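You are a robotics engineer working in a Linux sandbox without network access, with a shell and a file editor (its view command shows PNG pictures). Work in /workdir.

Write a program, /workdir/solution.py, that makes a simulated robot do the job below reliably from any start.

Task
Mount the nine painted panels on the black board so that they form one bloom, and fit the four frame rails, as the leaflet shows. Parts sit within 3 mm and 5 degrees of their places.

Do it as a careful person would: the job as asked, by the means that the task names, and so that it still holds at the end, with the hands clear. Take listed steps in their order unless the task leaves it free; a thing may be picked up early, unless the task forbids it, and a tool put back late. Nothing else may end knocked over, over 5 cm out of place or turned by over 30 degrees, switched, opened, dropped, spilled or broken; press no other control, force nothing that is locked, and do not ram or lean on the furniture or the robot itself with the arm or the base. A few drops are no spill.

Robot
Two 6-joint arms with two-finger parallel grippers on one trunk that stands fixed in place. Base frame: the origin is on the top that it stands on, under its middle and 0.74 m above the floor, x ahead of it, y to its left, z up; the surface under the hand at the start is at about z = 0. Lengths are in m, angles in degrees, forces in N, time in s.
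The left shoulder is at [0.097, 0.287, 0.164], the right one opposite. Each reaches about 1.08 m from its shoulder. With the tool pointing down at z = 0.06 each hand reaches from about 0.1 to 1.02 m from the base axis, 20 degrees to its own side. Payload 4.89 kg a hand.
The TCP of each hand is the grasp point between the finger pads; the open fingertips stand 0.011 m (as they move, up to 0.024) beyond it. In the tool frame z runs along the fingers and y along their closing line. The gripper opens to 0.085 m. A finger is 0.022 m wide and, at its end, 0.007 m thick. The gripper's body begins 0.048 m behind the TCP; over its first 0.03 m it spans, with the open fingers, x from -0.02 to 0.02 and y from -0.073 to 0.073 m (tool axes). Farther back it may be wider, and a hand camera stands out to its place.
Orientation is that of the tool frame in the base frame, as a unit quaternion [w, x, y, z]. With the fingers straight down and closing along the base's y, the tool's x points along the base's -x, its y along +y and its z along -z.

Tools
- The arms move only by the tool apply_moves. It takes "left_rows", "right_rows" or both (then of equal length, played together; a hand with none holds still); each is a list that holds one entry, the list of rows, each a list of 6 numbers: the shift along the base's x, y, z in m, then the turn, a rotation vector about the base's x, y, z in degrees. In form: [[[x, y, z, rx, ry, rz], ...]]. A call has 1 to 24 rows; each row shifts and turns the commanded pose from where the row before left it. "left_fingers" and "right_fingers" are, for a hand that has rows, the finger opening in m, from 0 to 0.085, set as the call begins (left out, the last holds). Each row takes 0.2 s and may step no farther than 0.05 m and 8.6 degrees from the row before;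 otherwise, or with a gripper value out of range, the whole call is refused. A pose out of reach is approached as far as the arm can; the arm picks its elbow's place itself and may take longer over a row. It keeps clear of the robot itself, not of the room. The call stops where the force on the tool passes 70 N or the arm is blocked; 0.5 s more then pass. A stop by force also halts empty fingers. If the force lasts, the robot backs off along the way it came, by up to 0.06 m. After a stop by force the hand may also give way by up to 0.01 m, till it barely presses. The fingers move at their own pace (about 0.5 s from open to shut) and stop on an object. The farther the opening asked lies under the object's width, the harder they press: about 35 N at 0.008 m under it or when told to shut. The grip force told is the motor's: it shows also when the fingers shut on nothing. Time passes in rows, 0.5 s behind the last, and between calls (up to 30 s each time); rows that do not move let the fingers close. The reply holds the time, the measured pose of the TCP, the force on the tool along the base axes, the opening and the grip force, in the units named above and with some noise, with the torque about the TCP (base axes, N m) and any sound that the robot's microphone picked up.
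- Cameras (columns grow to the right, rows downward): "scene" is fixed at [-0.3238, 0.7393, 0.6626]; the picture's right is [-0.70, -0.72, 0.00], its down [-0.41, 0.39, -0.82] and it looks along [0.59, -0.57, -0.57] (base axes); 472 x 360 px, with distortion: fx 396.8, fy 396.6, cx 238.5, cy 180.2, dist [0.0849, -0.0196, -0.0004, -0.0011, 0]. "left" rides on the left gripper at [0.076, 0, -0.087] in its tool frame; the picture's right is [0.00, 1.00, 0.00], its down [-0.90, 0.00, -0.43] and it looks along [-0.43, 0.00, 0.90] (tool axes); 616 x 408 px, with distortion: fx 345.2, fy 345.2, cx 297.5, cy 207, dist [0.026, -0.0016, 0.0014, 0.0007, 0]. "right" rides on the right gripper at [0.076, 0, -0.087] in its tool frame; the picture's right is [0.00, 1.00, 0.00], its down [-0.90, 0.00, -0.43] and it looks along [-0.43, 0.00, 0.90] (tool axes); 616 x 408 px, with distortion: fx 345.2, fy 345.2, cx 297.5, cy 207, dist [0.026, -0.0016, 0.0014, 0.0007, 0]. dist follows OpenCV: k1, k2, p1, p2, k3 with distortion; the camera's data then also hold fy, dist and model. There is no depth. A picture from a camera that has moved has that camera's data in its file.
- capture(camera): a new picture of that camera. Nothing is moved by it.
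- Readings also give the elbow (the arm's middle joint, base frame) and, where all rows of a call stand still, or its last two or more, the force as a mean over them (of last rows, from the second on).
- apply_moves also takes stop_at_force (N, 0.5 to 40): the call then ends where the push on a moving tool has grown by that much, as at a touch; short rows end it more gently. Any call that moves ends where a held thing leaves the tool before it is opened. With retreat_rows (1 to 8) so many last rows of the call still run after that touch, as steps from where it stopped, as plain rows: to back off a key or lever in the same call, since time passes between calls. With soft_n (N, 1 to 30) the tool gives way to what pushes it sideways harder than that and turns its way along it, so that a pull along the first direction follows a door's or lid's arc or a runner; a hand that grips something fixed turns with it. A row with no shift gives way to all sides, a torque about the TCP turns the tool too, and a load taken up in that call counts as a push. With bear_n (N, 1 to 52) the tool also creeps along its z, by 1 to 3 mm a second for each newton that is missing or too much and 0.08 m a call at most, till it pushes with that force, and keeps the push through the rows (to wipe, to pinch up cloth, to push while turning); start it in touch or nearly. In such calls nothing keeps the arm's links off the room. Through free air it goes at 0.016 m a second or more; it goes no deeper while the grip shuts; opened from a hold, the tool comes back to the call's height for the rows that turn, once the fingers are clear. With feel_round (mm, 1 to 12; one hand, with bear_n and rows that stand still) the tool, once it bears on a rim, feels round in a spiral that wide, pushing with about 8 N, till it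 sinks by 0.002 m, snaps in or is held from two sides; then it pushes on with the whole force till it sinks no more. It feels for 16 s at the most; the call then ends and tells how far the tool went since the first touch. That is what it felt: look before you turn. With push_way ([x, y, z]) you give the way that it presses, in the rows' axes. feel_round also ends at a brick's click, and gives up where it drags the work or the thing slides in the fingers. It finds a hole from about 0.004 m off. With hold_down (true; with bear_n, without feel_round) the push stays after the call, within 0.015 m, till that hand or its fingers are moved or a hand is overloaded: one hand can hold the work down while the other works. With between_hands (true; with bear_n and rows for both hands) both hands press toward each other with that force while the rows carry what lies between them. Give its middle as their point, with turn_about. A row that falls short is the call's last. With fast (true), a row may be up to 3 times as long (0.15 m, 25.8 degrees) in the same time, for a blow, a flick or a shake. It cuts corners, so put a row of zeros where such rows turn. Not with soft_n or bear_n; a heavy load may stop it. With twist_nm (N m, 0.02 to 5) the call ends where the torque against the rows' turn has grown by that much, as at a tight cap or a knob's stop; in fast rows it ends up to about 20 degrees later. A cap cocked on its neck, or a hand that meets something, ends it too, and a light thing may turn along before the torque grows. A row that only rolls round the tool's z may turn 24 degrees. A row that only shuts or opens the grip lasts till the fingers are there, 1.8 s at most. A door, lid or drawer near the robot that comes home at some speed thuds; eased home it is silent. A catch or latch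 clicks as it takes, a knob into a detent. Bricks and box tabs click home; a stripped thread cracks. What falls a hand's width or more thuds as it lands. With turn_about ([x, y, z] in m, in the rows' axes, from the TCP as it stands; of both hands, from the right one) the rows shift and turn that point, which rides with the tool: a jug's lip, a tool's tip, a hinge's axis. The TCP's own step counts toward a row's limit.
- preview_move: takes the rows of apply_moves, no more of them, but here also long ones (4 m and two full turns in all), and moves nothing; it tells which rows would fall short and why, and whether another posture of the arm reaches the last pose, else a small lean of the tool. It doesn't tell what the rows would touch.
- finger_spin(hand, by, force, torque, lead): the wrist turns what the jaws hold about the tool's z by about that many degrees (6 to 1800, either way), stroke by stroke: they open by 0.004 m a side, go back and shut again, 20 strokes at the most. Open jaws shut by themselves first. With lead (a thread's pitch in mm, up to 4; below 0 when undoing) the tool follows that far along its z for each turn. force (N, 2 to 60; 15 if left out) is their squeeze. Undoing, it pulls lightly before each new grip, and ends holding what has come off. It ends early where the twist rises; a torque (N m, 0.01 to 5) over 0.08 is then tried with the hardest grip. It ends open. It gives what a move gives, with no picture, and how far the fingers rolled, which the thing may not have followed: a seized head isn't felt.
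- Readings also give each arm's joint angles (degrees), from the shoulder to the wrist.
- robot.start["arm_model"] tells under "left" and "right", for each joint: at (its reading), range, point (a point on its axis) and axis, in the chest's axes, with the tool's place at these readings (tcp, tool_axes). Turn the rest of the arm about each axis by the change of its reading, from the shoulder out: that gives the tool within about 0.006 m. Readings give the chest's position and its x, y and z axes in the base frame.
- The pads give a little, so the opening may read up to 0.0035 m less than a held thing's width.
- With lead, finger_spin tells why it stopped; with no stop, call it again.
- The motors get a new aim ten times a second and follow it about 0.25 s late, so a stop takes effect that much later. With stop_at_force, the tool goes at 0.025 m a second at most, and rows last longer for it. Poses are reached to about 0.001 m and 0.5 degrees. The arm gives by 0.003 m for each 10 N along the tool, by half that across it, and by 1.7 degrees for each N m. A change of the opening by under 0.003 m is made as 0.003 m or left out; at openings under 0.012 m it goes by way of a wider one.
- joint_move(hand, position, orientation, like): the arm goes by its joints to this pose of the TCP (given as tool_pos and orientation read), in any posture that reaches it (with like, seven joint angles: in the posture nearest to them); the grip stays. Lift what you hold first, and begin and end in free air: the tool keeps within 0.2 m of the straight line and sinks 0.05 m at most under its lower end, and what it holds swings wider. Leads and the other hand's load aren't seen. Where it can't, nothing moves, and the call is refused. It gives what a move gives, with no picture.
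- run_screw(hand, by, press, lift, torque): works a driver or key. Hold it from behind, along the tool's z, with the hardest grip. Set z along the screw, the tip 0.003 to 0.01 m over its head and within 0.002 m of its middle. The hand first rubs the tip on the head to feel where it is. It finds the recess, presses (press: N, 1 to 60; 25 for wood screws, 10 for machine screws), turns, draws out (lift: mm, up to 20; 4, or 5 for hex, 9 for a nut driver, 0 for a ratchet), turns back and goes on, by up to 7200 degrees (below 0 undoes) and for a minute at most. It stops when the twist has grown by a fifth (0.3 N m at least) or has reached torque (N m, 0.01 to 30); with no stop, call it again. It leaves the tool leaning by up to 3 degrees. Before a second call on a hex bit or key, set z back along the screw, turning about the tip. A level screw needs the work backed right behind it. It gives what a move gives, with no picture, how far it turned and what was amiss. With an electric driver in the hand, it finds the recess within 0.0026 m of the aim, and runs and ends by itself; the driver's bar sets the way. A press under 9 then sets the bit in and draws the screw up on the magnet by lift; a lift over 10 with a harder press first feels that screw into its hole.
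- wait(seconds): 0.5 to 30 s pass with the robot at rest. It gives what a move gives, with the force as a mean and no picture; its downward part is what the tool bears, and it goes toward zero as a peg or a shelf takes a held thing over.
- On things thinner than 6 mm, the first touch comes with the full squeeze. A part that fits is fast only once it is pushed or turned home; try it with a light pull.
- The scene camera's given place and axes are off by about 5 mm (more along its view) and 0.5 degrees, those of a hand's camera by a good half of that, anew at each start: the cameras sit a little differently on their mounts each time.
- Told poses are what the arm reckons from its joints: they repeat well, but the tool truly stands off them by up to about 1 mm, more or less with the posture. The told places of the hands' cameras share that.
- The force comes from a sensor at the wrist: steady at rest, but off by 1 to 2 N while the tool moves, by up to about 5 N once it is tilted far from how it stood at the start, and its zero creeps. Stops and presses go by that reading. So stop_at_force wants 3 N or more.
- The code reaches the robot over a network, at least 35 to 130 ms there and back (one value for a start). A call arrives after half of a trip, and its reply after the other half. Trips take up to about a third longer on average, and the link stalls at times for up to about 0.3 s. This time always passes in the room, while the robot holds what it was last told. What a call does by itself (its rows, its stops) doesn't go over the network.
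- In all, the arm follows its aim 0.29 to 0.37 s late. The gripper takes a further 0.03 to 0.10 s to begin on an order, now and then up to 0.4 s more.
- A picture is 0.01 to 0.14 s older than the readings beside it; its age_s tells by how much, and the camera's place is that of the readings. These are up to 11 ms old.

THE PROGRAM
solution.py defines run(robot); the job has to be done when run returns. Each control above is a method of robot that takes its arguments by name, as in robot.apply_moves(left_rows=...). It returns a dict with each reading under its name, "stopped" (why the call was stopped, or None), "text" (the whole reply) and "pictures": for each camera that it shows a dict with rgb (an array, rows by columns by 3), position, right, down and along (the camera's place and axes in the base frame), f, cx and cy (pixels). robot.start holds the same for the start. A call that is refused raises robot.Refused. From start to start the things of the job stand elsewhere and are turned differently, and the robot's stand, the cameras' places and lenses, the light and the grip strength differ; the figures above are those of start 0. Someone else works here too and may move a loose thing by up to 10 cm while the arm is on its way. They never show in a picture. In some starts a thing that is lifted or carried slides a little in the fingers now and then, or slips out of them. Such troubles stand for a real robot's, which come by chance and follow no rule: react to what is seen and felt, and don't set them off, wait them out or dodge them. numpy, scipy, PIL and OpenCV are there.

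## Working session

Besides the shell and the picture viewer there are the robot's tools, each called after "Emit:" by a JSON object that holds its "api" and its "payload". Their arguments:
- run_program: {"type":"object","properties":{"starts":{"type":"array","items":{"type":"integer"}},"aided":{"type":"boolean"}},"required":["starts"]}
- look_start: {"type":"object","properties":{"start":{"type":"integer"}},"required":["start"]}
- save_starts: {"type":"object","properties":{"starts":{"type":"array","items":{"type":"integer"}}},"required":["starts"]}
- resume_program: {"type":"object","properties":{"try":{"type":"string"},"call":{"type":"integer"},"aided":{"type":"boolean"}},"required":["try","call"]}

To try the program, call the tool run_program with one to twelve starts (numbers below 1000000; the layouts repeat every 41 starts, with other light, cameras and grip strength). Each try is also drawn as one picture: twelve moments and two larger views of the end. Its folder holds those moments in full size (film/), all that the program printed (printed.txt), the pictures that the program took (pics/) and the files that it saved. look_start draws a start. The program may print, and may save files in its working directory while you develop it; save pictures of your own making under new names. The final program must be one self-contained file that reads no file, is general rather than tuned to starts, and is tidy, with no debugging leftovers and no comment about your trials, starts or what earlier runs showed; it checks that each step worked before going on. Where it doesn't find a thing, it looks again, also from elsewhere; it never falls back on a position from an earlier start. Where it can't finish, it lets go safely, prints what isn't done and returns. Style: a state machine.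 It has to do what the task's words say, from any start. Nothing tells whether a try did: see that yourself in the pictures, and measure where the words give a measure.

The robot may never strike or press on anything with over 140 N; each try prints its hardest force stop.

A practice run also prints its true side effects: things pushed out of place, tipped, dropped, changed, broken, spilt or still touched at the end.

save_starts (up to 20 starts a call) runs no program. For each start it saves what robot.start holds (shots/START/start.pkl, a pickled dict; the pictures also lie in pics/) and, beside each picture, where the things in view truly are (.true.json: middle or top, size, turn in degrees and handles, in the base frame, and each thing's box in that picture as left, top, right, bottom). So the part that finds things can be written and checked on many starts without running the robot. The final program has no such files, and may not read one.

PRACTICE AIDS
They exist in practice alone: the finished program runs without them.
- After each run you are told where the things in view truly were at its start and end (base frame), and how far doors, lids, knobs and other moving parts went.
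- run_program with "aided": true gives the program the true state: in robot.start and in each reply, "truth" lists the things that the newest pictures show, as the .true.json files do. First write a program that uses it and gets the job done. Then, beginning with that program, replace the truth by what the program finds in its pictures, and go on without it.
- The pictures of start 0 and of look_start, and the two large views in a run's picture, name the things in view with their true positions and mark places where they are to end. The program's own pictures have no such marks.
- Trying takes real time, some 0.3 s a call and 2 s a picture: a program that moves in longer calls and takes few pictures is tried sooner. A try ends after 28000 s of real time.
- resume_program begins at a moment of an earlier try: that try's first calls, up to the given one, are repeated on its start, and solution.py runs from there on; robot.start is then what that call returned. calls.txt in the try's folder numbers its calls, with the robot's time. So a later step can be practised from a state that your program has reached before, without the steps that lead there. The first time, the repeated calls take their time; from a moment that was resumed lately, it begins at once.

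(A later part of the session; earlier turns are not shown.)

```bash
cd /workdir && cat src/d_arm.py src/e_scene.py
```

```text
# ---------------------------------------------------------------- the arms

POINTING_DOWN = pose(turn=(0, 180, 0))
CAMERA_MOUNT = pose((0.076, 0, -0.087)) @ pose(turn=(0, -25.5, 0)) @ pose(turn=(0, 0, 90))
MAX_OPENING = 0.085
UPPER_ARM, FOREARM, WRIST_LINK, TOOL_LENGTH, SIDE_OFFSET = 0.425, 0.392, 0.1, 0.242, 0.134
JOINT_LOW = np.array([-165, -90, 12, -60, 15, -170])
JOINT_HIGH = np.array([165, 107, 161, 265, 165, 170])
# Capsules: base, shoulder, upper arm, elbow, forearm, two wrist links, gripper, knuckles, camera, fingers.
LINK_RADII = np.array([0.095, 0.09, 0.047, 0.064, 0.052, 0.044, 0.07, 0.044, 0.022, 0.016, 0.014])
FIRST_HAND_LINK = 5
ARMS_APART = 0.02                   # what the robot keeps between its arms
PATH_STEP, PATH_TURN = 0.01, 1.85   # between the poses of a planned path; a row covers up to four
POST = np.array([[[0, 0, 0], [0, 0, 0.07]], [[-0.07, 0, 0.09], [0.04, 0, 0.09]], [[0, 0, 0.1], [-0.19, 0, 0.7]]])
POST_RADII = np.array([0.045, 0.02, 0.03])
POST_SOLID = Solid.around(np.vstack([circle(0.057, z, 16) for z in (0, 0.11)]))
BASE_SOLID = Solid.around(np.vstack([circle(0.109, z, 16) for z in (0.03, 0.2)]))       # what the first joint sweeps


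def tip_reach(opening):
    """How far the fingertips stand beyond the TCP; they swing out as they close."""
    return np.sqrt(0.05715 ** 2 - (opening / 2 - 0.0052) ** 2) - 0.0325


def hand_balls(opening):
    """The fingers, knuckles, body and camera as balls in the tool frame: middles and radii."""
    tip, inner = tip_reach(opening), opening / 2
    groups = [(grid((-0.0075, 0, 0.0075), (-inner - 0.0035, inner + 0.0035), (tip - 0.0035, tip - 0.011)), 0.0036),
              (grid((-0.004, 0.004), (-inner - 0.0097, inner + 0.0097), (tip - 0.0098, tip - 0.016)), 0.0038),
              (grid((-0.005, 0.005), (-inner - 0.0075, inner + 0.0075), (tip - 0.022, tip - 0.032)), 0.007),
              (grid((0,), (-inner - 0.012, inner + 0.012), (tip - 0.046,)), 0.014),
              (grid((0,), (-0.035 - inner * 0.45, 0, 0.035 + inner * 0.45), (-0.05, -0.075)), 0.021),
              (grid((0,), (0,), (-0.1, -0.14, -0.18)), 0.045),
              (grid((-0.05,), (0,), (-0.11,)), 0.025),
              (grid((0.08,), (0,), (-0.095,)), 0.024)]
    return np.vstack([g for g, _ in groups]), np.concatenate([np.full(len(g), r) for g, r in groups])


class Arm:
    """One arm: its kinematics, its state as last read, and what the calibration found."""

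    def __init__(self, name, start):
        self.name = name
        self.side = 1 if name == "left" else -1
        self.shoulder = np.array(start["arm_model"][name]["point"][0]) + start["chest position"]
        self.base = BASE_SOLID.at(pose(self.shoulder * [1, 1, 0]))
        self.read(start)
        self.mount = inverse(self.pose) @ camera_pose(start["pictures"][name])      # refined by calibration
        self.board = None               # the board's pose as this arm measures it
        self.balance = np.ones(3)       # the camera's white balance

    def read(self, reply):
        self.pose = pose(reply[self.name + "_tool_pos"])
        self.pose[:3, :3] = Rotation.from_quat(np.roll(reply[self.name + "_orientation"], -1)).as_matrix()
        self.opening = reply[self.name + "_width"]
        self.force = np.array(reply[self.name + "_contact_force"])
        self.torque = np.array(reply[self.name + "_ft_torque"])

    def wrist_frame(self, places, fingers):
        """Heading of the arm's plane, its two level axes, and the direction of the wrist link."""
        reach = places - TOOL_LENGTH * fingers - self.shoulder
        radius = np.maximum(norm(reach[:, :2]), SIDE_OFFSET + 1e-6)
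        heading = np.arctan2(reach[:, 1], reach[:, 0]) + self.side * np.arcsin(SIDE_OFFSET / radius)
        outward = np.c_[np.cos(heading), np.sin(heading), np.zeros(len(heading))]
        across = np.cross(UP, outward)
        return heading, outward, across, unit(np.cross(fingers, across))

    def solve(self, tools, opening=MAX_OPENING):
        """Joint angles and link capsules for a stack of tool poses."""
        places, closing, fingers = tools[:, :3, 3], tools[:, :3, 1], tools[:, :3, 2]
        heading, outward, across, link = self.wrist_frame(places, fingers)
        wrist = places - TOOL_LENGTH * fingers
        hinge = wrist - WRIST_LINK * link
        out, up = dot(hinge - self.shoulder, outward), hinge[:, 2] - self.shoulder[2]
        bend = np.arccos(np.clip((out ** 2 + up ** 2 - UPPER_ARM ** 2 - FOREARM ** 2)
                                 / (2 * UPPER_ARM * FOREARM), -1, 1))
        lift = np.arctan2(out, up) - np.arctan2(FOREARM * np.sin(bend), UPPER_ARM + FOREARM * np.cos(bend))
        ahead = -tools[:, :3, 0]
        joints = np.degrees(np.c_[-self.side * heading, lift, bend,
                                  lift + bend + np.arctan2(link[:, 2], dot(link, outward)),
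                                  np.arccos(np.clip(-self.side * dot(fingers, across), -1, 1)),
                                  self.side * np.arctan2(dot(ahead, np.cross(link, fingers)), dot(ahead, link))])
        shoulder = np.broadcast_to(self.shoulder, places.shape)
        elbow = shoulder + UPPER_ARM * (np.sin(lift)[:, None] * outward + np.cos(lift)[:, None] * UP)
        inward = -self.side * across
        knuckles, camera = places - 0.06 * fingers, (tools @ CAMERA_MOUNT)[:, :3, 3]
        ends = [(shoulder * [1, 1, 0], shoulder), (shoulder, shoulder + 0.142 * inward),
                (shoulder + 0.138 * inward, elbow + 0.138 * inward), (elbow, elbow + 0.138 * inward),
                (elbow, hinge - SIDE_OFFSET * inward), (hinge - SIDE_OFFSET * inward, hinge),
                (hinge + 0.008 * link, wrist), (wrist - 0.024 * fingers, places - 0.08 * fingers),
                (knuckles - 0.05 * closing, knuckles + 0.05 * closing), (camera, camera),
                (places - opening / 2 * closing, places + opening / 2 * closing)]
        return joints, np.array(ends).transpose(2, 0, 1, 3)

    def links(self, tool=None):
        return self.solve((self.pose if tool is None else tool)[None])[1][0]

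    def room(self, tools, other_links=None, opening=MAX_OPENING):
        """For each tool pose, the gap to the robot itself; -1 where a joint is out of range."""
        joints, links = self.solve(tools, opening)
        hand = slice(FIRST_HAND_LINK, None)
        pairs = [(hand, links[:, :3], LINK_RADII[:3]), (slice(1, None), POST, POST_RADII)]
        if other_links is not None:
            pairs.append((slice(1, None), other_links, LINK_RADII + ARMS_APART))
        gaps = [(segment_distances(links[:, mine], theirs) - LINK_RADII[mine, None] - radii).min((1, 2))
                for mine, theirs, radii in pairs]
        in_range = ((joints > JOINT_LOW) & (joints < JOINT_HIGH)).all(1)
        return np.where(in_range, np.min(gaps, 0), -1.0)

    def gap_to(self, tools, other_links):
        """For each tool pose, the gap to the other arm."""
        gaps = segment_distances(self.solve(tools)[1], other_links) - LINK_RADII[:, None] - LINK_RADII
        return gaps.min((1, 2))

    def clearance(self, tools, solids, opening, load=None):
        """For each tool pose, the gap from the hand, wrist and load (points in the tool frame) to the solids."""
        middles, radii = hand_balls(opening)
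        if load is not None:
            middles, radii = np.vstack([middles, load]), np.r_[radii, np.zeros(len(load))]
        wrist = self.solve(tools)[1][:, 4:8].reshape(len(tools), -1, 3)
        points = np.concatenate([apply(tools, middles), wrist], 1)
        radii = np.r_[radii, np.full(wrist.shape[1], 0.058)]
        gaps = np.full(len(tools), 1.0)
        low, high = points.min((0, 1)) - 0.1, points.max((0, 1)) + 0.1
        for solid in solids:
            if (solid.corners.max(0) > low).all() and (solid.corners.min(0) < high).all():
                gaps = np.minimum(gaps, (solid.distance(points) - radii).min(1))
        return gaps

    def leg(self, start, end, curved=False):
        """Tool poses along a line, or an arc round the base; the wrist rolls within its range."""
        rolls = self.solve(np.array([start, end]))[0][:, 5]
        offsets = np.array([start[:3, 3], end[:3, 3]]) - self.shoulder
        radii, bearings = norm(offsets[:, :2]), np.arctan2(offsets[:, 1], offsets[:, 0])

        def along(count):
            share = np.linspace(0, 1, count + 1)[:, None]
            blend = lambda a, b: a + share * (b - a)
            places = blend(*offsets)
            if curved:
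                places[:, :2] = blend(*radii) * np.c_[np.cos(blend(*bearings)), np.sin(blend(*bearings))]
            places += self.shoulder
            fingers = unit(blend(start[:3, 2], end[:3, 2]))
            link = self.wrist_frame(places, fingers)[3]
            roll = np.radians(self.side * blend(*rolls))
            back = -(np.cos(roll) * link + np.sin(roll) * np.cross(link, fingers))
            tools = pose(places)
            tools[:, :3, :3] = np.stack([back, np.cross(fingers, back), fingers], -1)
            return tools

        rough = along(12)
        shifts, turns = gap_between(rough[:-1], rough[1:])
        return along(max(1, int(np.ceil(12 * max(shifts.max() / PATH_STEP, turns.max() / PATH_TURN)))))[1:]

    def station(self, bearing, radius, height, roll=0.0):
        """Tool pose that points down at a place given round the arm's base; bearings count outward."""
        bearing = np.radians(self.side * bearing)
        place = self.shoulder * [1, 1, 0] + [radius * np.cos(bearing), radius * np.sin(bearing), height]
        heading = np.degrees(self.wrist_frame(place[None], -UP[None])[0][0])
        return flat_pose(*place, heading + roll) @ POINTING_DOWN


def line(start, end, step=PATH_STEP):
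    """Tool poses along a straight line with the shortest turn."""
    shift, turn = end[:3, 3] - start[:3, 3], turn_between(start, end)
    count = max(1, int(np.ceil(max(norm(shift) / step, norm(turn) / (PATH_TURN + 0.2)))))
    share = np.arange(1, count + 1)[:, None] / count
    tools = pose(turn=share * turn) @ start
    tools[:, :3, 3] = start[:3, 3] + share * shift
    return tools


def rows_along(start, tools):
    before = np.concatenate([start[None], tools[:-1]])
    return np.c_[tools[:, :3, 3] - before[:, :3, 3], turn_between(before, tools)].tolist()


def camera_pose(picture):
    frame = pose(picture["position"])
    frame[:3, :3] = Rotation.from_matrix(np.c_[picture["right"], picture["down"], picture["along"]]).as_matrix()
    return frame


# ---------------------------------------------------------------- what lies where

TABLE = Solid.box((-1, 2), (-2, 2), (-0.1, 0))
TALLEST, LEAFLET_BERTH = LEAFLET_HEIGHT + 0.01, 0.014
TABLE_PLACES = grid(spread(-0.06, 0.8, 0.006), spread(-0.7, 1.15, 0.006), (0,))
PANELS, SHORT_RAILS, LONG_RAILS = range(3)      # the leaflet's steps
BOARD_PLAY = np.array([0.0015, 0.0015, 0, 0, 0, 0.7])
FOUND, STILL_THERE = 0.68, 0.58         # scores of a match


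@dataclass(eq=False)
class Seat:
    """A part's place, in the board frame."""
    name: str
    model: Model
    places: list            # more than one where the part fits either way round
    entry: float            # how far above its seat the part meets its block or pins
    step: int               # of the leaflet
    rank: int = 0           # within a step, seats of a lower rank are best filled first
    outward: np.ndarray = None      # for a rail: the side on which it leaves the other rails most room
    part: "Thing" = None
    tries: int = 0


@dataclass(eq=False)
class Thing:
    model: Model
    frame: np.ndarray = None            # where it was last seen
    missing: bool = True
    detail: float = 0.0                 # pixels a metre in the picture that placed it
    tumbled: bool = False               # it may lie at any height and tilt

    def solids(self):
        return [] if self.frame is None else [solid.at(self.frame) for solid in self.model.solids]

    def points(self, frame=None):
        return apply(self.frame if frame is None else frame, self.model.edge_points)

    def note(self, frame, view):
        self.frame, self.missing, self.detail = frame, False, view.pixels_per_metre(frame[:3, 3])


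def kit_seats():
    """The seats in the leaflet's order. Corners go first and the middle last, to leave room for the fingers."""
    panels, short_rail, long_rail = kit_models()
    seats = []
    for (row, column), model in panels.items():
        place = pose((ROWS[row][0], COLUMNS[column][0], BOARD_TOP + PANEL_HEIGHT / 2))
        seats.append(Seat(model.name, model, [place], BLOCK_TOP - BOARD_TOP, PANELS, (row == 1) + (column == 1)))
    height = BOARD_TOP + RAIL_HEIGHT / 2
    for name, side in (("left", 1), ("right", -1)):
        places = [flat_pose(0, side * PINS[1], height, yaw) for yaw in (0, 180)]
        seats.append(Seat(f"{name} short rail", short_rail, places, RAIL_HEIGHT, SHORT_RAILS, outward=side * Y_AXIS))
    for name, side in (("far", 1), ("near", -1)):
        places = [flat_pose(side * PINS[0], 0, height, yaw) for yaw in (90, -90)]
        seats.append(Seat(f"{name} long rail", long_rail, places, RAIL_HEIGHT / 2, LONG_RAILS, outward=side * X_AXIS))
    return seats


def leeway_for(model, shift, lift=0.0):
    """Leeway that lets the ends of a model move about as far as its middle."""
    swing = np.degrees(np.array([lift, lift, 0.8 * shift]) / np.r_[model.half[1::-1], norm(model.half[:2])])
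    return np.r_[shift, shift, lift, np.minimum(swing, 12)]


def is_raised(model, frame):
    return frame[2, 3] > model.half[2] + 0.001 or tilt_of(frame) > 0.5


class Scene:
    """The board, the parts and the things in the way, as the pictures have shown them."""

    def __init__(self, arms):
        self.bases = [arm.base for arm in arms] + [POST_SOLID]
        self.seats = kit_seats()
        self.parts = [Thing(seat.model) for seat in self.seats]
        self.board, self.leaflet, self.clock = Thing(board_model()), Thing(leaflet_model()), Thing(clock_model())
        self.held = None

    def loose(self):
        mounted = [seat.part for seat in self.seats]
        return [part for part in self.parts if part not in mounted and part is not self.held]

    def loose_rail_models(self):
        return list(dict.fromkeys(part.model for part in self.loose() if not part.model.patterned))

    def solids(self, *left_out):
        things = [self.board, self.leaflet, self.clock] + self.parts
        return [solid for thing in things if thing not in left_out for solid in thing.solids()]

    def surroundings(self, *left_out):
        """The solids but the leaflet, the table, the robot's bases, and the space that has not been looked at."""
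        if self.leaflet.missing:
            unknown = Solid.box((-1, 2), (-2, 2), (0, TALLEST))
        else:
            unknown = Solid.box((0.2, 1), (-2, -0.46), (0, TALLEST)).at(self.board.frame)
        return self.solids(self.held, self.leaflet, *left_out) + self.bases + [TABLE, unknown]

    def round_leaflet(self, berth):
        return [solid.grown(berth) for solid in self.leaflet.solids()]

    def obstacles(self, *left_out):
        return self.surroundings(*left_out) + self.round_leaflet(LEAFLET_BERTH)

    def set_board(self, frame):
        self.board.frame = frame
        for seat in self.seats:
            if seat.part is not None:
                seat.part.frame = frame @ seat.places[0]

    def place_board(self, view):
        """Measures where the board has slid to in its cleats, on its own edges and those of the parts on it."""
        things = [self.board] + [seat.part for seat in self.seats if seat.part is not None]
        usual, steps = view.arm.board, np.zeros(6)
        for reach in (4.0, 2.0):
            self.set_board(nudged(usual, steps))
            measured = [(inverse(self.board.frame) @ thing.frame,
                         measure_edges(view, thing.model, thing.frame, reach, self.solids(thing)))
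                        for thing in things]
            misfit = lambda s: np.concatenate([edge_misfit(view, view.frame, nudged(usual, s) @ place, edges)
                                               for place, edges in measured])
            steps = solve_robustly(misfit, np.array([0.001, 0.001, 0.0005, 0, 0, 0.3]))
        self.set_board(nudged(usual, np.clip(steps, -BOARD_PLAY, BOARD_PLAY)))

    def observe(self, view):
        """Brings the scene up to date with a picture."""
        if self.board.missing:
            self.find_fixture(view, self.board, self.likely_places(view, self.board.model, 0.004, 150))
        if self.board.missing:
            return
        ahead, aside, _ = (TABLE_PLACES - self.board.frame[:3, 3]).T
        if self.leaflet.missing:
            behind = TABLE_PLACES[(ahead > 0.2) & (np.abs(aside) < 0.3)]
            self.find_fixture(view, self.leaflet, behind[::2], np.arange(-30.0, 31, 3))
        if self.clock.missing:
            beside = TABLE_PLACES[np.abs(aside) > 0.2]
            in_picture = np.abs(view.project(beside) - view.lens[:2, 2]) < view.lens[:2, 2]
            self.find_fixture(view, self.clock, beside[in_picture.all(1)])
        if not self.clock.missing:
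            view.cover(self.clock.solids()[0])
        for part in self.loose():
            if not part.missing:
                self.follow(view, part)
        wanted = [part for part in self.loose() if part.missing]
        self.find_parts(view, wanted)
        rails = [part for part in wanted if not part.model.patterned]
        if not all(rail.missing for rail in rails):
            self.find_parts(view, [rail for rail in rails if rail.missing])

    def likely_places(self, view, model, blur, count, floor=0.0, explained=()):
        """Places for the origin of a model where the picture has the colour of its middle."""
        middle = norm(model.skin_points[:, :2]) < 0.014
        height = model.skin_points[middle, 2].mean()
        rest = 0 if model is self.board.model else model.half[2]
        tops, eye = TABLE_PLACES + (floor + rest + height) * UP, view.frame[:3, 3]
        if floor > 0:
            tops = tops[(np.abs(tops - self.board.frame[:3, 3])[:, :2] < BOARD_HALF + 0.02).all(1)]
        tops = tops[(norm(tops - eye) < 0.65) & view.sees(tops, self.leaflet.solids())]
        for solid in explained:
            tops = tops[~solid.hides(eye + (tops - eye) * eye[2] / (eye[2] - tops[:, 2:]), eye, 0.001)]
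        if not len(tops):
            return tops
        seen = sample(view.layer("colour", blur * view.pixels_per_metre(tops.mean(0))), view.project(tops))
        difference = norm((seen - model.skin_colours[-1, middle].mean(0)) * [0.4, 1, 1])
        return tops[np.argsort(difference)[:count]] - height * UP

    def find_fixture(self, view, thing, places, turns=None):
        """Notes the best fit, if it is good. The leaflet's front edge only places it if a corner shows too."""
        model, others = thing.model, self.solids(thing)
        fits = [refine(view, model, frame, leeway_for(model, 0.005), others)
                for frame in search(view, model, places, turns)]
        frame, score = max(fits, key=lambda fit: fit[1], default=(None, 0))
        if score > FOUND and thing is self.leaflet:
            front = apply(frame, model.edge_points[model.edge_points[:, 2] < 0.001])
            shown = view.sees(front).mean()
            score = score if shown == 1 else with_ends(view, model, frame, score, others, max) * (shown > 0.75)
        if score > FOUND:
            thing.note(frame, view)

    def shown(self, view, part):
        """The share of a part's top that the picture must show."""
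        return view.sees(apply(part.frame, part.model.skin_points), self.solids(part)).mean()

    def follow(self, view, part):
        """Checks that a part is still where it was, and places it better if this picture is closer."""
        detail = view.pixels_per_metre(part.frame[:3, 3])
        if detail < 600 or self.shown(view, part) < 0.65:
            return
        leeway = leeway_for(part.model, 0.003, 0.004 * is_raised(part.model, part.frame))
        frame, score = refine(view, part.model, part.frame, leeway, self.solids(part))
        if score < STILL_THERE:
            part.missing = detail > 0.6 * part.detail
        elif detail > 0.8 * part.detail:
            part.note(frame, view)

    def find_parts(self, view, wanted):
        """Searches the picture for missing parts; the best fit takes a place."""
        others = self.solids(*wanted)
        models = list(dict.fromkeys(part.model for part in wanted))
        if not all(model.patterned for model in models):
            models = [model for model in models if model.patterned] + self.loose_rail_models()
        known = [part for part in self.parts if not part.missing and part is not self.held]
        rails = [solid for part in known if not part.model.patterned for solid in part.solids()]
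        fits = []
        for model in models:
            tumbled = any(part.tumbled for part in wanted if part.model is model)
            guesses = [part.frame for part in wanted if part.model is model and part.frame is not None
                       and self.shown(view, part) > 0.65]
            for floor in (0, BLOCK_TOP, PIN_TOP)[:3 if tumbled else 1]:
                if model.patterned:
                    guesses += search(view, model, self.likely_places(view, model, 0.008, 600, floor), None, 3, 0.85)
                else:
                    places = self.likely_places(view, model, 0.003, 600, floor, rails if floor == 0 else ())
                    guesses += search(view, model, places, None, 8, 0.85)
            fits += [(*self.fit(view, model, frame, others, tumbled), model) for frame in guesses]
        taken = [part.frame for part in known]
        for frame, score, model in sorted(fits, key=lambda fit: -fit[1]):
            if score > FOUND and self.is_vacant(model, frame, taken):
                taken.append(frame)
                kin = [part for part in wanted if part.model is model and part.missing]
                shift = lambda part: 9 if part.frame is None else norm(part.frame[:3, 3] - frame[:3, 3])
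                if kin:
                    min(kin, key=shift).note(frame, view)

    def fit(self, view, model, frame, others, tumbled=False):
        """The best pose near a guess, and its score. A tumbled part is taken to lie flat if it can."""
        leeway = leeway_for(model, 0.004, 0.005 * tumbled)
        if model.patterned:
            frame, score = refine(view, model, frame, leeway, others, least_shown=0.85, tries=100 + 100 * tumbled)
        else:
            frame, _ = refine(view, model, frame, leeway, others, blurs=(0.003, 0.0016))
            frame, score = refine(view, model, slide_along(view, model, frame, others, 0.85), leeway / 2, others, 0.85)
            score = with_ends(view, model, frame, score, others)
        if tumbled and score > 0.45:
            flat = laid_flat(view, model, frame)
            if all(solid.distance(apply(flat, model.edge_points)).min() > -0.002 for solid in others):
                flat, flat_score = self.fit(view, model, flat, others)
                if flat_score > score - 0.04:
                    return flat, flat_score
        return frame, score

    def fit_in_seat(self, view, part, seat_frame):
        """The pose and score of a part that ought to be in its seat; another pose has to fit clearly better."""
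        model, others = part.model, self.solids(part)
        frame, score = refine(view, model, seat_frame, leeway_for(model, 0.001, 0.0004), others)
        if not model.patterned:
            score = with_ends(view, model, frame, score, others)
        loose, loose_score = self.fit(view, model, seat_frame, others, tumbled=True)
        if loose_score > score + 0.03:
            return polish(view, model, loose, leeway_for(model, 0.002, 0.002), others), loose_score
        return polish(view, model, frame, leeway_for(model, 0.001, 0.0005), others), score

    def is_vacant(self, model, frame, taken):
        """Whether a part could lie there: not where another one does, nor inside the board or the leaflet."""
        inner = apply(frame, model.skin_points * [0.8, 0.6, 0])
        if any(solid.distance(inner).min() < 0 for solid in self.board.solids()[:1] + self.leaflet.solids()):
            return False
        return all((np.abs(apply(inverse(frame), other[:3, 3])) > model.half * [1, 1, 1.3]).any() for other in taken)

    def confirm(self, view, part):
        """Places a part exactly, and checks that it is not turned otherwise or, a rail, clearly of the other kind."""
        others = self.solids(part)
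        guesses = [(model, part.frame) for model in self.loose_rail_models()]
        if part.model.patterned:
            guesses = [(part.model, part.frame @ pose(turn=turn * UP)) for turn in (0, 90, 180, 270)]
        fits = [(*self.fit(view, model, frame, others, part.tumbled), model) for model, frame in guesses]
        frame, score, model = max(fits, key=lambda fit: fit[1] + 0.12 * (fit[2] is part.model))
        if score > FOUND and model is not part.model:
            for rail in self.loose():
                rail.missing = rail.missing or rail is part or rail.model is model
            return
        frame = frame if score > FOUND else part.frame
        leeway = leeway_for(part.model, 0.002, 0.003 * is_raised(part.model, frame)) + [0, 0, 0.0002, 0, 0, 0]
        part.frame = polish(view, part.model, frame, leeway, others)
```

```bash
cd /workdir && cat src/f_motion.py
```

```text
# ---------------------------------------------------------------- moving and looking

PARK_BEARINGS = (5, 40, 75, 110)
ROOM, CLEARANCE = 0.004, 0.004          # to the robot itself, and to things, on the way


class Setback(Exception):
    """A step did not go as planned."""


def at_height(frame, height):
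    return shifted(frame, (height - frame[2, 3]) * UP)


def plumb_legs(start, end):
    return [line(start, end)] if abs(end[2, 3] - start[2, 3]) > 0.001 else []


def viewpoints(target, distances, slants, yaws):
    """Tool poses from which the hand camera looks at the target, at a slant from straight down."""
    distance, slant, yaw = grid(distances, slants, yaws).T
    tools = pose(turn=yaw[:, None] * UP) @ pose(turn=np.outer(25.5 - slant, (0, 1, 0))) @ POINTING_DOWN
    cameras = tools @ CAMERA_MOUNT
    return shifted(tools, target - distance[:, None] * cameras[:, :3, 2] - cameras[:, :3, 3]), slant


class Hands:
    """Moves the arms clear of each other and of the scene, and takes their pictures."""

    def __init__(self, robot, arms, scene):
        self.robot, self.arms, self.scene = robot, arms, scene
        self.viewed = []                # the tool poses of the pictures since a part was last taken

    def other(self, arm):
        return self.arms[arm is self.arms[0]]

    def parks(self, arm):
        return [arm.station(bearing, 0.29, 0.38) for bearing in PARK_BEARINGS]

    def read(self, reply):
        for arm in self.arms:
            arm.read(reply)

    def play(self, arm, rows, opening=None, **options):
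        """Plays rows; tells why they were stopped, if they were."""
        if opening is not None:
            options[arm.name + "_fingers"] = float(np.clip(opening, 0, MAX_OPENING))
        for first in range(0, len(rows), 24):
            reply = self.robot.apply_moves(**{arm.name + "_rows": [rows[first:first + 24]]}, **options)
            self.read(reply)
            if reply["stopped"]:
                return reply["stopped"]
        return None

    def set_fingers(self, arm, opening):
        self.play(arm, [[0.0] * 6] * 4, opening)

    def rows_for(self, arm, legs, pace):
        """Rows along the legs of a path, with a pause at each corner and a rest at the end."""
        rows, start = [], arm.pose
        for leg in legs:
            leg = np.concatenate([line(a, b, PATH_STEP * 1.1) for a, b in zip([start, *leg], leg)])
            rows += rows_along(start, leg[::-pace][::-1]) + [[0.0] * 6]
            start = leg[-1]
        return rows + [[0.0] * 6]

    def follow(self, arm, legs, opening=None, pace=4):
        """Goes along the legs. An arm that has been leaning on something ends a little off, and goes on."""
        stopped = self.play(arm, self.rows_for(arm, legs, pace), opening)
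        shift, turn = gap_between(arm.pose, legs[-1][-1])
        if not stopped and (shift > 0.0015 or turn > 1) and shift < 0.02 and turn < 6:
            stopped = self.play(arm, self.rows_for(arm, [legs[-1][-1:]], pace))
            shift, turn = gap_between(arm.pose, legs[-1][-1])
        if stopped or shift > 0.004 or turn > 2:
            raise Setback(f"the {arm.name} arm did not get through: {stopped or 'out of reach'}")

    def move_straight(self, arm, target, opening=None):
        self.follow(arm, [line(arm.pose, target)], opening, 3)

    def feel_towards(self, arm, target, force, step=0.004):
        """Goes slowly in a line; tells whether something was met on the way."""
        return self.play(arm, rows_along(arm.pose, line(arm.pose, target, step)), stop_at_force=force) is not None

    def feel_round(self, arm):
        """Leans lightly on a part and feels round till it sinks into its seat."""
        self.play(arm, [[0.0] * 6] * 3, bear_n=8, push_way=[0, 0, -1], feel_round=3)

    def in_reach(self, arm, legs):
        """The robot's own word on whether it can go along these legs."""
        share = 24 // len(legs)
        tools = np.concatenate([leg[::-int(np.ceil(len(leg) / share))][::-1] for leg in legs])
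        reply = self.robot.preview_move(**{arm.name + "_rows": [rows_along(arm.pose, tools)]})
        return "every row is in reach" in reply["text"]

    def routes(self, arm, start, end):
        """Ways of going up or down, across, and up or down again, each as a list of legs."""
        low, high = sorted((start[2, 3], end[2, 3]))
        levels = np.array([0.09, 0.16, 0.24, 0.33, 0.42])
        between, above = levels[(levels > low + 0.02) & (levels < high - 0.02)], levels[levels > high + 0.01]
        heights = [high, *between[::-1], *([low] if high > low + 0.02 else []), *above]
        bearing = np.mean([np.degrees(np.arctan2(*(tool[:2, 3] - arm.shoulder[:2])[::-1])) for tool in (start, end)])
        roll = arm.solve(np.array([start, end]))[0][:, 5].mean()
        for detour, height in itertools.product((False, True), heights):
            first, last = at_height(start, height), at_height(end, height)
            stops = [first, *([arm.station(arm.side * bearing, 0.42, height, arm.side * roll)] if detour else []), last]
            for curved in (False, True):
                across = [arm.leg(a, b, curved) for a, b in zip(stops, stops[1:])]
                yield plumb_legs(start, first) + across + plumb_legs(last, end)

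    def clear_routes(self, arm, start, end, other_tool, opening, load=None):
        """The ways that are clear, or no tighter than their own ends are."""
        links, obstacles = self.other(arm).links(other_tool), self.scene.obstacles()
        ends = np.array([start, end])
        least_room = np.clip(arm.room(ends, links, opening).min() - 0.002, -0.03, ROOM)
        least_clearance = min(CLEARANCE, arm.clearance(ends, obstacles, opening, load).min() - 0.001)
        for legs in self.routes(arm, start, end):
            tools = np.concatenate(legs)
            if (arm.room(tools[::-2], links, opening).min() > least_room
                    and arm.clearance(tools, obstacles, opening, load).min() > least_clearance):
                yield legs

    def route(self, arm, start, end, other_tool, opening):
        return next(self.clear_routes(arm, start, end, other_tool, opening), None)

    def go(self, arm, target, opening=None, load=None):
        """Takes a clear way to a pose, if there is one that the robot can go; tells whether there was."""
        ways = self.clear_routes(arm, arm.pose, target, self.other(arm).pose, max(arm.opening, opening or 0), load)
        for legs in itertools.islice(ways, 5):
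            if self.in_reach(arm, legs):
                self.follow(arm, legs, opening, 4 if load is None else 3)
                return True
        return False

    def parks_for(self, arm, tools, opening):
        """Poses at which the other arm can stay or park, so that this one gets through the tool poses."""
        other = self.other(arm)
        stops = [arm.pose, *tools]
        parks = [other.pose] + self.parks(other)
        gaps = np.array([arm.gap_to(np.array(tools), other.links(park)).min() for park in parks])
        for park in (parks[index] for index in np.argsort(-np.minimum(gaps, 0.035).round(2), kind="stable")):
            if all(self.route(arm, a, b, park, opening) for a, b in zip(stops, stops[1:])):
                if park is other.pose or self.route(other, other.pose, park, arm.pose, other.opening):
                    yield park

    def has_way(self, arm, tools, opening):
        return next(self.parks_for(arm, tools, opening), None) is not None

    def make_way(self, arm, tools, opening):
        other = self.other(arm)
        return any(park is other.pose or self.go(other, park) for park in self.parks_for(arm, tools, opening))

    def travel(self, arm, target, opening=None, load=None):
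        if not self.go(arm, target, opening, load):
            self.make_way(arm, [target], max(arm.opening, opening or 0))
            if not self.go(arm, target, opening, load):
                raise Setback(f"no clear way for the {arm.name} arm")

    def park(self, arm):
        self.travel(arm, self.parks(arm)[0], MAX_OPENING)

    def look(self, arm):
        self.read(self.robot.wait(seconds=0.5))
        links = np.concatenate([arm.links()[:4], self.other(arm).links(), POST])
        radii = 0.8 * np.r_[LINK_RADII[:4], LINK_RADII, POST_RADII]
        view = View(self.robot.capture(camera=arm.name)["pictures"][arm.name], arm, links, radii)
        self.viewed.append(arm.pose)
        table = view.table_colour()
        if table is not None:
            arm.balance = TABLE_RGB / table
        view.balance = np.float32(arm.balance)
        return view

    def free_viewpoints(self, arm, target, distances, slants):
        """Reachable tool poses with a clear sight of the target, and their slants."""
        tools, slants = viewpoints(target, distances, slants, np.arange(-180.0, 180, 30))
        eyes = (tools @ CAMERA_MOUNT)[:, :3, 3]
        sights = np.stack([eyes, np.broadcast_to(target, eyes.shape)], 1)[:, None]
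        free = (segment_distances(sights, arm.solve(tools)[1][:, :4])[:, 0] > LINK_RADII[:4]).all(1)
        free &= (arm.room(tools) > 0.015) & (arm.clearance(tools, self.scene.obstacles(), MAX_OPENING) > 0.02)
        other = self.other(arm)
        free &= np.max([arm.gap_to(tools, other.links(park)) for park in self.parks(other)], 0) > 0.03
        for solid in self.scene.leaflet.solids():
            free &= ~solid.hides(eyes, target)
        return tools[free], slants[free]

    def go_and_look(self, options):
        """The picture from the first of the (arm, tool pose) options that can be reached."""
        for arm, tool in options[:8]:
            if self.make_way(arm, [tool], MAX_OPENING) and self.go(arm, tool, MAX_OPENING):
                return self.look(arm)
        return None

    def look_at(self, target, distance, lengthwise=None):
        """A picture of a place, if possible from elsewhere than the last ones. A long thing is seen from its side."""
        options, earlier = [], np.array(self.viewed[-40:]).reshape(-1, 4, 4)
        slants = (0.0, 12.0, 25.5) if lengthwise is None else (25.5, 36.0)
        for arm in self.arms:
            for tool, slant in zip(*self.free_viewpoints(arm, target, distance * np.array([1, 1.2]), slants)):
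                shift, turn = gap_between(arm.pose, tool)
                cost = slant / 25 + shift / 0.5 + turn / 200 + 4 * norm(tool[:3, 3] - target) / distance
                cost += 8 * (arm.board is None)
                if lengthwise is not None:
                    cost += 10 * (1 - abs(tool[:3, 1] @ lengthwise))
                if len(earlier):
                    shifts, turns = gap_between(earlier, tool)
                    cost += 3 * np.exp(-shifts / 0.08 - turns / 90).sum()
                options.append((cost, arm, tool))
        return self.go_and_look([option[1:] for option in sorted(options, key=lambda option: option[0])])

    def calibrate(self, arm):
        """Finds how the hand camera truly sits, and where the board is for this arm, from views of the board."""
        board = self.scene.board
        spots = apply(board.frame, grid((-0.04, 0.04), (-0.05, 0.05), (BOARD_TOP,)))
        found = [self.free_viewpoints(arm, spot, (0.2, 0.27), (10.0, 25.5, 38.0)) for spot in spots]
        tools, slants = (np.concatenate(column) for column in zip(*found))
        measured = []
        for tool in in_touring_order(arm, varied(tools, np.abs(slants - 25.5) / 40, 6)):
            view = self.go_and_look([(arm, tool)])
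            if view is not None:
                others = self.scene.solids(board)
                frame, score = refine(view, board.model, board.frame, leeway_for(board.model, 0.004, 0.001), others)
                if score > STILL_THERE:
                    frame = polish(view, board.model, frame, leeway_for(board.model, 0.002, 0.002), others)
                    measured.append((view, measure_edges(view, board.model, frame, 2.0, others)))
        if len(measured) < 3:
            return []

        def misfit(steps):
            frame = nudged(board.frame, steps[6:])
            return np.concatenate([edge_misfit(view, nudged(view.frame, steps[:6]), frame, edges)
                                   for view, edges in measured])

        steps = solve_robustly(misfit, np.array([0.003] * 3 + [0.35] * 3 + [0.005, 0.005, 0, 0, 0, 1]))
        arm.mount, arm.board = nudged(arm.mount, steps[:6]), nudged(board.frame, steps[6:])
        self.scene.set_board(arm.board)
        return [view for view, _ in measured]


def varied(tools, costs, count):
    """So many of the poses, cheap and unlike one another in place and turn."""
    traits = np.c_[tools[:, :3, 3] / 0.08, tools[:, :3, 0]]
    chosen, novelty = [], np.full(len(tools), 9.0)
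    for _ in range(min(count, len(tools))):
        chosen.append((novelty - costs).argmax())
        novelty = np.minimum(novelty, norm(traits - traits[chosen[-1]]))
    return tools[chosen]


def in_touring_order(arm, tools):
    return tools[np.argsort(arm.solve(tools)[0][:, 5])] if len(tools) else tools
```

```bash
cd /workdir && cat src/g_grasps.py
```

```text
# ---------------------------------------------------------------- choosing grasps

HOVER = 0.075                           # how far over a grasp the hand stops to look
# On the way down to a part: the play at each finger, the hand's gap to things and to the leaflet, and the cost.
FINGER_PLAYS = ((0.011, 0.0018, LEAFLET_BERTH, 0), (0.007, 0.0018, LEAFLET_BERTH, 0.6),
                (0.004, 0.0018, LEAFLET_BERTH, 1), (0.002, 0.0003, 0.003, 12))
RELEASE_PLAY = 0.002
EARLY_RELEASES = (0.0, 0.003, 0.0055)   # above the seat, where neighbours leave the fingers no room
TILTS = range(-50, 51, 10)


@dataclass(eq=False)
class Grasp:
    tool: np.ndarray                    # in the part's frame
    width: float
    cost: float


@dataclass(eq=False)
class Pick:
    opening: float                      # of the fingers on the way down
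    way_out: np.ndarray                 # level shift that takes the part from under an overhang
    cost: float


@dataclass(eq=False)
class Transfer:
    """One move of one part: to its seat, or to a spot on the table."""
    arm: Arm
    part: Thing
    grasp: Grasp
    pick: Pick
    goal: np.ndarray                    # in the board frame if there is a seat
    seat: Seat = None
    release: float = 0.0


def grasps_of(model):
    """Grasps from above, tilted about the closing line. They cost more if the camera sees neither end."""
    if model.patterned:
        sides, overlaps, offsets = (0, 90, 180, 270), (0.0145, 0.011), (0, 0.007, -0.007)
    else:
        sides, overlaps, offsets = (0, 180), (0.0145, 0.0095), 0.011 * np.arange(-7, 8)
    grasps = []
    for side, overlap, offset, tilt in itertools.product(sides, overlaps, offsets, TILTS):
        length, width = 2 * model.half[:2][::1 if side % 180 == 0 else -1]
        tool = pose(turn=(0, tilt, 0)) @ POINTING_DOWN
        grip = np.array([offset, 0, model.half[2] - overlap / 3])
        to_tip = (2 * overlap / 3 - 0.011 * abs(tool[0, 2])) / -tool[2, 2]
        tool = shifted(tool, grip + (to_tip - tip_reach(width)) * tool[:3, 2])
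        ends = apply(inverse(tool @ CAMERA_MOUNT), grid((-length / 2, length / 2), (0,), model.half[2:]))
        unseen = np.abs(ends[:, 1] / ends[:, 2]).min() > 0.44
        cost = abs(tilt) / 10 + (overlaps[0] - overlap) / 0.006 + 7 * abs(offset) / length + 4 * unseen
        grasps.append(Grasp(pose(turn=side * UP) @ tool, width, cost))
    return grasps


def way_back(tool):
    """The way back along the fingers, for each metre that it rises."""
    return tool[:3, 2] / tool[2, 2]


def tightness(gaps):
    """A cost for small gaps between the capsules, which stand a little proud of the robot."""
    return np.where(gaps > -0.004, np.maximum(0, 0.012 - gaps) / 0.004, np.inf)


class Planner:
    """Decides which arm takes a part, how, and by way of which spot on the table if one grasp won't do."""

    def __init__(self, hands, scene):
        self.hands, self.scene = hands, scene
        self.grasps = {model: grasps_of(model) for model in dict.fromkeys(seat.model for seat in scene.seats)}
        self.refused = []               # (arm, tool pose) that the robot has turned down
        self.cut_off = []               # (arm, tool pose) with no clear way to it at present
        self.tried = []                 # (arm, tool pose) planned before: a second try is better made otherwise

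    def strain(self, arm, tools):
        """A cost for coming down on each pose: near the arm's limits or the other arm; infinite out of reach."""
        hovers, other = shifted(tools, HOVER * UP), self.hands.other(arm)
        joints = arm.solve(tools)[0]
        room = np.minimum(arm.room(tools), arm.room(hovers))
        costs = np.maximum(0, 45 - joints[:, 2]) / 15 + np.maximum(0, np.abs(joints[:, 5]) - 140) / 20 + tightness(room)
        for penalty, entries in ((np.inf, self.refused + self.cut_off), (2, self.tried)):
            for shunned in (tool for its_arm, tool in entries if its_arm is arm):
                near = np.flatnonzero(norm(tools[:, :3, 3] - shunned[:3, 3]) < 0.02)
                if len(near):
                    costs[near[gap_between(tools[near], shunned)[1] < 7]] += penalty
        good = np.isfinite(costs)
        if good.any():
            costs[good] += np.min([0.5 * index + tightness(arm.gap_to(hovers[good], other.links(park)) / 3)
                                   for index, park in enumerate(self.hands.parks(other))], 0)
        return costs

    def fits(self, arm, tool, way, openings, obstacles, margin):
        """Whether the hand can come down this way to a pose and work its fingers there."""
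        tools = shifted(np.tile(tool, (7, 1, 1)), np.outer((0, 0.004, 0.009, 0.016, 0.028, 0.045, HOVER), way))
        return all(arm.clearance(tools, obstacles, opening).min() > margin for opening in openings)

    def pick(self, arm, part, grasp):
        """How a part can be taken with this grasp where it lies, or None."""
        tool, solids = part.frame @ grasp.tool, self.scene.surroundings(part)
        for play, margin, berth, cost in FINGER_PLAYS:
            opening = min(grasp.width + 2 * play, MAX_OPENING)
            obstacles = solids + self.scene.round_leaflet(berth)
            if self.fits(arm, tool, way_back(tool), (opening, grasp.width), obstacles, margin):
                way_out = self.way_out(arm, part, grasp, obstacles, margin)
                return None if way_out is None else Pick(opening, way_out, cost + norm(way_out) / 0.02)
        return None

    def way_out(self, arm, part, grasp, obstacles, margin):
        """The shortest level shift after which the part can be lifted, or None."""
        tool, overhangs = part.frame @ grasp.tool, self.scene.clock.solids()[:1] + self.scene.bases
        column = np.vstack([part.points() + rise * UP for rise in np.arange(0.005, HOVER, 0.007)])
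        load = apply(inverse(grasp.tool), part.model.edge_points)
        for length in (0, 0.006, 0.012, 0.018, 0.025, 0.035, 0.05, 0.07, 0.1):
            for shift in circle(length, 0, 24 if length else 1):
                if any(solid.distance(column + shift).min() < 0.003 for solid in overhangs):
                    continue
                if not self.fits(arm, shifted(tool, shift), UP, (grasp.width,), obstacles, margin):
                    continue
                start, end = shifted(tool, 0.002 * UP), shifted(tool, shift + 0.002 * UP)
                tools = np.concatenate([line(start, end, 0.004), line(end, shifted(end, 0.03 * UP), 0.005)])
                if not length or (arm.clearance(tools, obstacles, grasp.width, load).min() > 0.0015
                                  and np.isfinite(tightness(arm.room(tools))).all()):
                    return shift
        return None

    def release_at(self, arm, part, grasp, frame):
        """How far above its seat the part has to be let go, or None if the hand has no room there."""
        obstacles = self.scene.obstacles(part)
        for release in EARLY_RELEASES:
            tool = shifted(frame @ grasp.tool, release * UP)
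            if self.fits(arm, tool, UP, (grasp.width + 2 * RELEASE_PLAY, grasp.width), obstacles, 0.0003):
                return release
        return None

    def ranked(self, arm, model, frames):
        """Costs of all grasps at all of the part's poses; infinite where the arm can't reach."""
        grasps = self.grasps[model]
        costs = np.array([grasp.cost for grasp in grasps])
        for frame in frames:
            costs = costs + self.strain(arm, frame @ np.array([grasp.tool for grasp in grasps]))
        return costs

    def direct(self, part, seat):
        """The cheapest transfer of a part to a seat in one grasp, with its cost."""
        options = []
        for arm, place in itertools.product(self.hands.arms, seat.places):
            if arm.board is not None:
                frame = self.scene.board.frame @ place
                effort = sum(norm(f[:2, 3] - arm.shoulder[:2]) for f in (frame, part.frame))
                effort += gap_between(part.frame, frame)[1] / 300
                costs = self.ranked(arm, part.model, (part.frame, frame)) + effort
                options += [(cost, arm, place, grasp) for cost, grasp in zip(costs, self.grasps[part.model])]
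        best = None, np.inf
        for cost, arm, place, grasp in sorted(options, key=lambda option: option[0]):
            if cost >= best[1]:
                break
            release = self.release_at(arm, part, grasp, self.scene.board.frame @ place)
            pick = None if release is None else self.pick(arm, part, grasp)
            if pick is not None:
                cost += release / 0.011 + pick.cost
                if cost < best[1]:
                    best = Transfer(arm, part, grasp, pick, place, seat, release), cost
        return best

    def spots(self, part, near):
        """Poses on the table, round the board, with room for a part and the fingers; nearest first."""
        middle = self.scene.board.frame[:3, 3]
        places = grid(np.arange(0.14, 0.52, 0.03), middle[1] + np.arange(-0.36, 0.48, 0.03), (part.model.half[2],))
        places = places[np.argsort(norm(places - near))]
        yaws = np.arange(0, part.model.turn_range, 30.0)
        outline = part.model.edge_points[::3]
        solids = [solid for solid in self.scene.obstacles(part) if solid is not TABLE]
        for place in places:
            frames = flat_pose(*place, yaws)
            points = apply(frames, np.vstack([outline, outline + 0.025 * UP]))
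            gaps = np.min([solid.distance(points).min(1) for solid in solids], 0)
            yield from frames[gaps > 0.03]

    def spot_for(self, arm, part, grasp):
        """A free spot, near the hand, on which it can set down the part that it holds; or None."""
        frames = np.array(list(itertools.islice(self.spots(part, arm.pose[:3, 3]), 600))).reshape(-1, 4, 4)
        if len(frames):
            shift, turn = gap_between(arm.pose, frames @ grasp.tool)
            costs = self.strain(arm, frames @ grasp.tool) + shift / 0.1 + turn / 60
            for index in np.argsort(costs)[:min(30, np.isfinite(costs).sum())]:
                if self.release_at(arm, part, grasp, frames[index]) == 0:
                    return frames[index]
        return None

    def press_for(self, model, frame):
        """The arm, and the tool pose at which its shut fingertips touch the top of a part; or None."""
        tools = pose(turn=np.outer(np.repeat(range(0, 360, 45), 5), UP)) @ np.tile(
            pose(turn=np.outer(range(0, 41, 10), (0, 1, 0))), (8, 1, 1)) @ POINTING_DOWN
        leans = np.sqrt(np.maximum(0, 1 - tools[:, 2, 2] ** 2))
        tips = frame[:3, 3] + (model.half[2] + 0.011 * leans)[:, None] * UP
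        tools = shifted(tools, tips - tip_reach(0) * tools[:, :3, 2])
        costs = np.array([self.strain(arm, tools) + 6 * leans + gap_between(arm.pose, tools)[1] / 90
                          + norm(tips - arm.pose[:3, 3]) / 0.2 + (np.inf if arm.board is None else 0)
                          for arm in self.hands.arms])
        side, index = np.unravel_index(costs.argmin(), costs.shape)
        return (self.hands.arms[side], tools[index]) if np.isfinite(costs.min()) else None

    def by_way_of_table(self, part, seat=None, near=None, shunned=None):
        """A transfer to a free spot from which the part can go to its seat, with the cost of both moves."""
        grasps = self.grasps[part.model]
        picks = {}
        for arm in self.hands.arms:
            costs = self.ranked(arm, part.model, [part.frame])
            for index in np.argsort(costs)[:np.isfinite(costs).sum()]:
                pick = self.pick(arm, part, grasps[index])
                if pick is not None:
                    picks[arm, index] = costs[index] + pick.cost, pick
                if sum(key[0] is arm for key in picks) >= 24:
                    break
        best = None, np.inf
        if not picks:
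            return best
        onward = self.onward_grasps(part, seat)
        near = (part.frame[:3, 3] + self.scene.board.frame[:3, 3]) / 2 if near is None else near
        for count, frame in enumerate(self.spots(part, near)):
            if best[0] is not None and count > 150:
                break
            if shunned is not None and norm(frame[:3, 3] - shunned) < 0.06:
                continue
            there = self.cheapest(frame, grasps, {key: cost for key, (cost, _) in picks.items()})
            cost = there[1] + self.cheapest(frame, grasps, onward)[1] + norm(frame[:3, 3] - near) / 0.15
            if cost < best[1] and self.release_at(there[0][0], part, grasps[there[0][1]], frame) == 0:
                arm, index = there[0]
                best = Transfer(arm, part, grasps[index], picks[arm, index][1], frame), cost
        return best

    def onward_grasps(self, part, seat):
        """Costs, by arm and grasp, of the grasps that would do at the seat."""
        grasps, result = self.grasps[part.model], {}
        for arm, place in itertools.product(self.hands.arms, seat.places):
            if arm.board is not None:
                frame = self.scene.board.frame @ place
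                costs = self.ranked(arm, part.model, [frame])
                order = np.argsort(costs)[:np.isfinite(costs).sum()]
                usable = (index for index in order if self.release_at(arm, part, grasps[index], frame) is not None)
                for index in itertools.islice(usable, 12):
                    result[arm, index] = min(costs[index], result.get((arm, index), np.inf))
        return result

    def cheapest(self, frame, grasps, costs):
        """Of the (arm, grasp index) keys, the cheapest that reaches a part at this pose, with its cost."""
        best = None, np.inf
        for arm in self.hands.arms:
            keys = [key for key in costs if key[0] is arm]
            if keys:
                tools = frame @ np.array([grasps[index].tool for _, index in keys])
                totals = [costs[key] for key in keys] + self.strain(arm, tools)
                if totals.min() < best[1]:
                    best = keys[totals.argmin()], totals.min()
        return best

    def stops(self, transfer):
        """The tool poses at which the part is taken and set down, and those at which the hand hovers before."""
        goal = transfer.goal if transfer.seat is None else self.scene.board.frame @ transfer.goal
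        tools = np.array([transfer.part.frame, goal]) @ transfer.grasp.tool
        return tools, shifted(tools, HOVER * np.array([way_back(tools[0]), UP]))

    def plan(self, part, seat):
        """The best next transfer to which there is a clear way, or None."""
        self.cut_off = []
        for _ in range(12):
            transfer = self.best_transfer(part, seat)
            if transfer is None:
                break
            tools, hovers = self.stops(transfer)
            if self.hands.has_way(transfer.arm, hovers, transfer.pick.opening):
                self.tried.append((transfer.arm, tools[0]))
                return transfer
            gets_to_part = self.hands.has_way(transfer.arm, hovers[:1], transfer.pick.opening)
            self.cut_off.append((transfer.arm, tools[int(gets_to_part)]))
        return None

    def best_transfer(self, part, seat):
        """The next transfer that brings a part towards its seat, be it of a neighbour that is in the way."""
        transfer, cost = self.direct(part, seat)
        if cost > 7:
            relay, relay_cost = self.by_way_of_table(part, seat)
            if relay_cost + 4 < cost:
                transfer = relay
        if transfer is not None:
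            return transfer
        gap = lambda other: min(solid.distance(other.points()).min() for solid in part.solids())
        seat_gap = lambda other: norm(other.points() - (self.scene.board.frame @ seat.places[0])[:3, 3]).min() - 0.04
        neighbours = [other for other in self.scene.loose() if other is not part and not other.missing]
        for other in sorted(neighbours, key=lambda other: min(gap(other), seat_gap(other))):
            if min(gap(other), seat_gap(other)) < 0.04:
                its_seat = next(each for each in self.scene.seats if each.model is other.model and each.part is None)
                transfer, _ = self.by_way_of_table(other, its_seat, other.frame[:3, 3], other.frame[:3, 3])
                if transfer is not None:
                    return transfer
        return None
```

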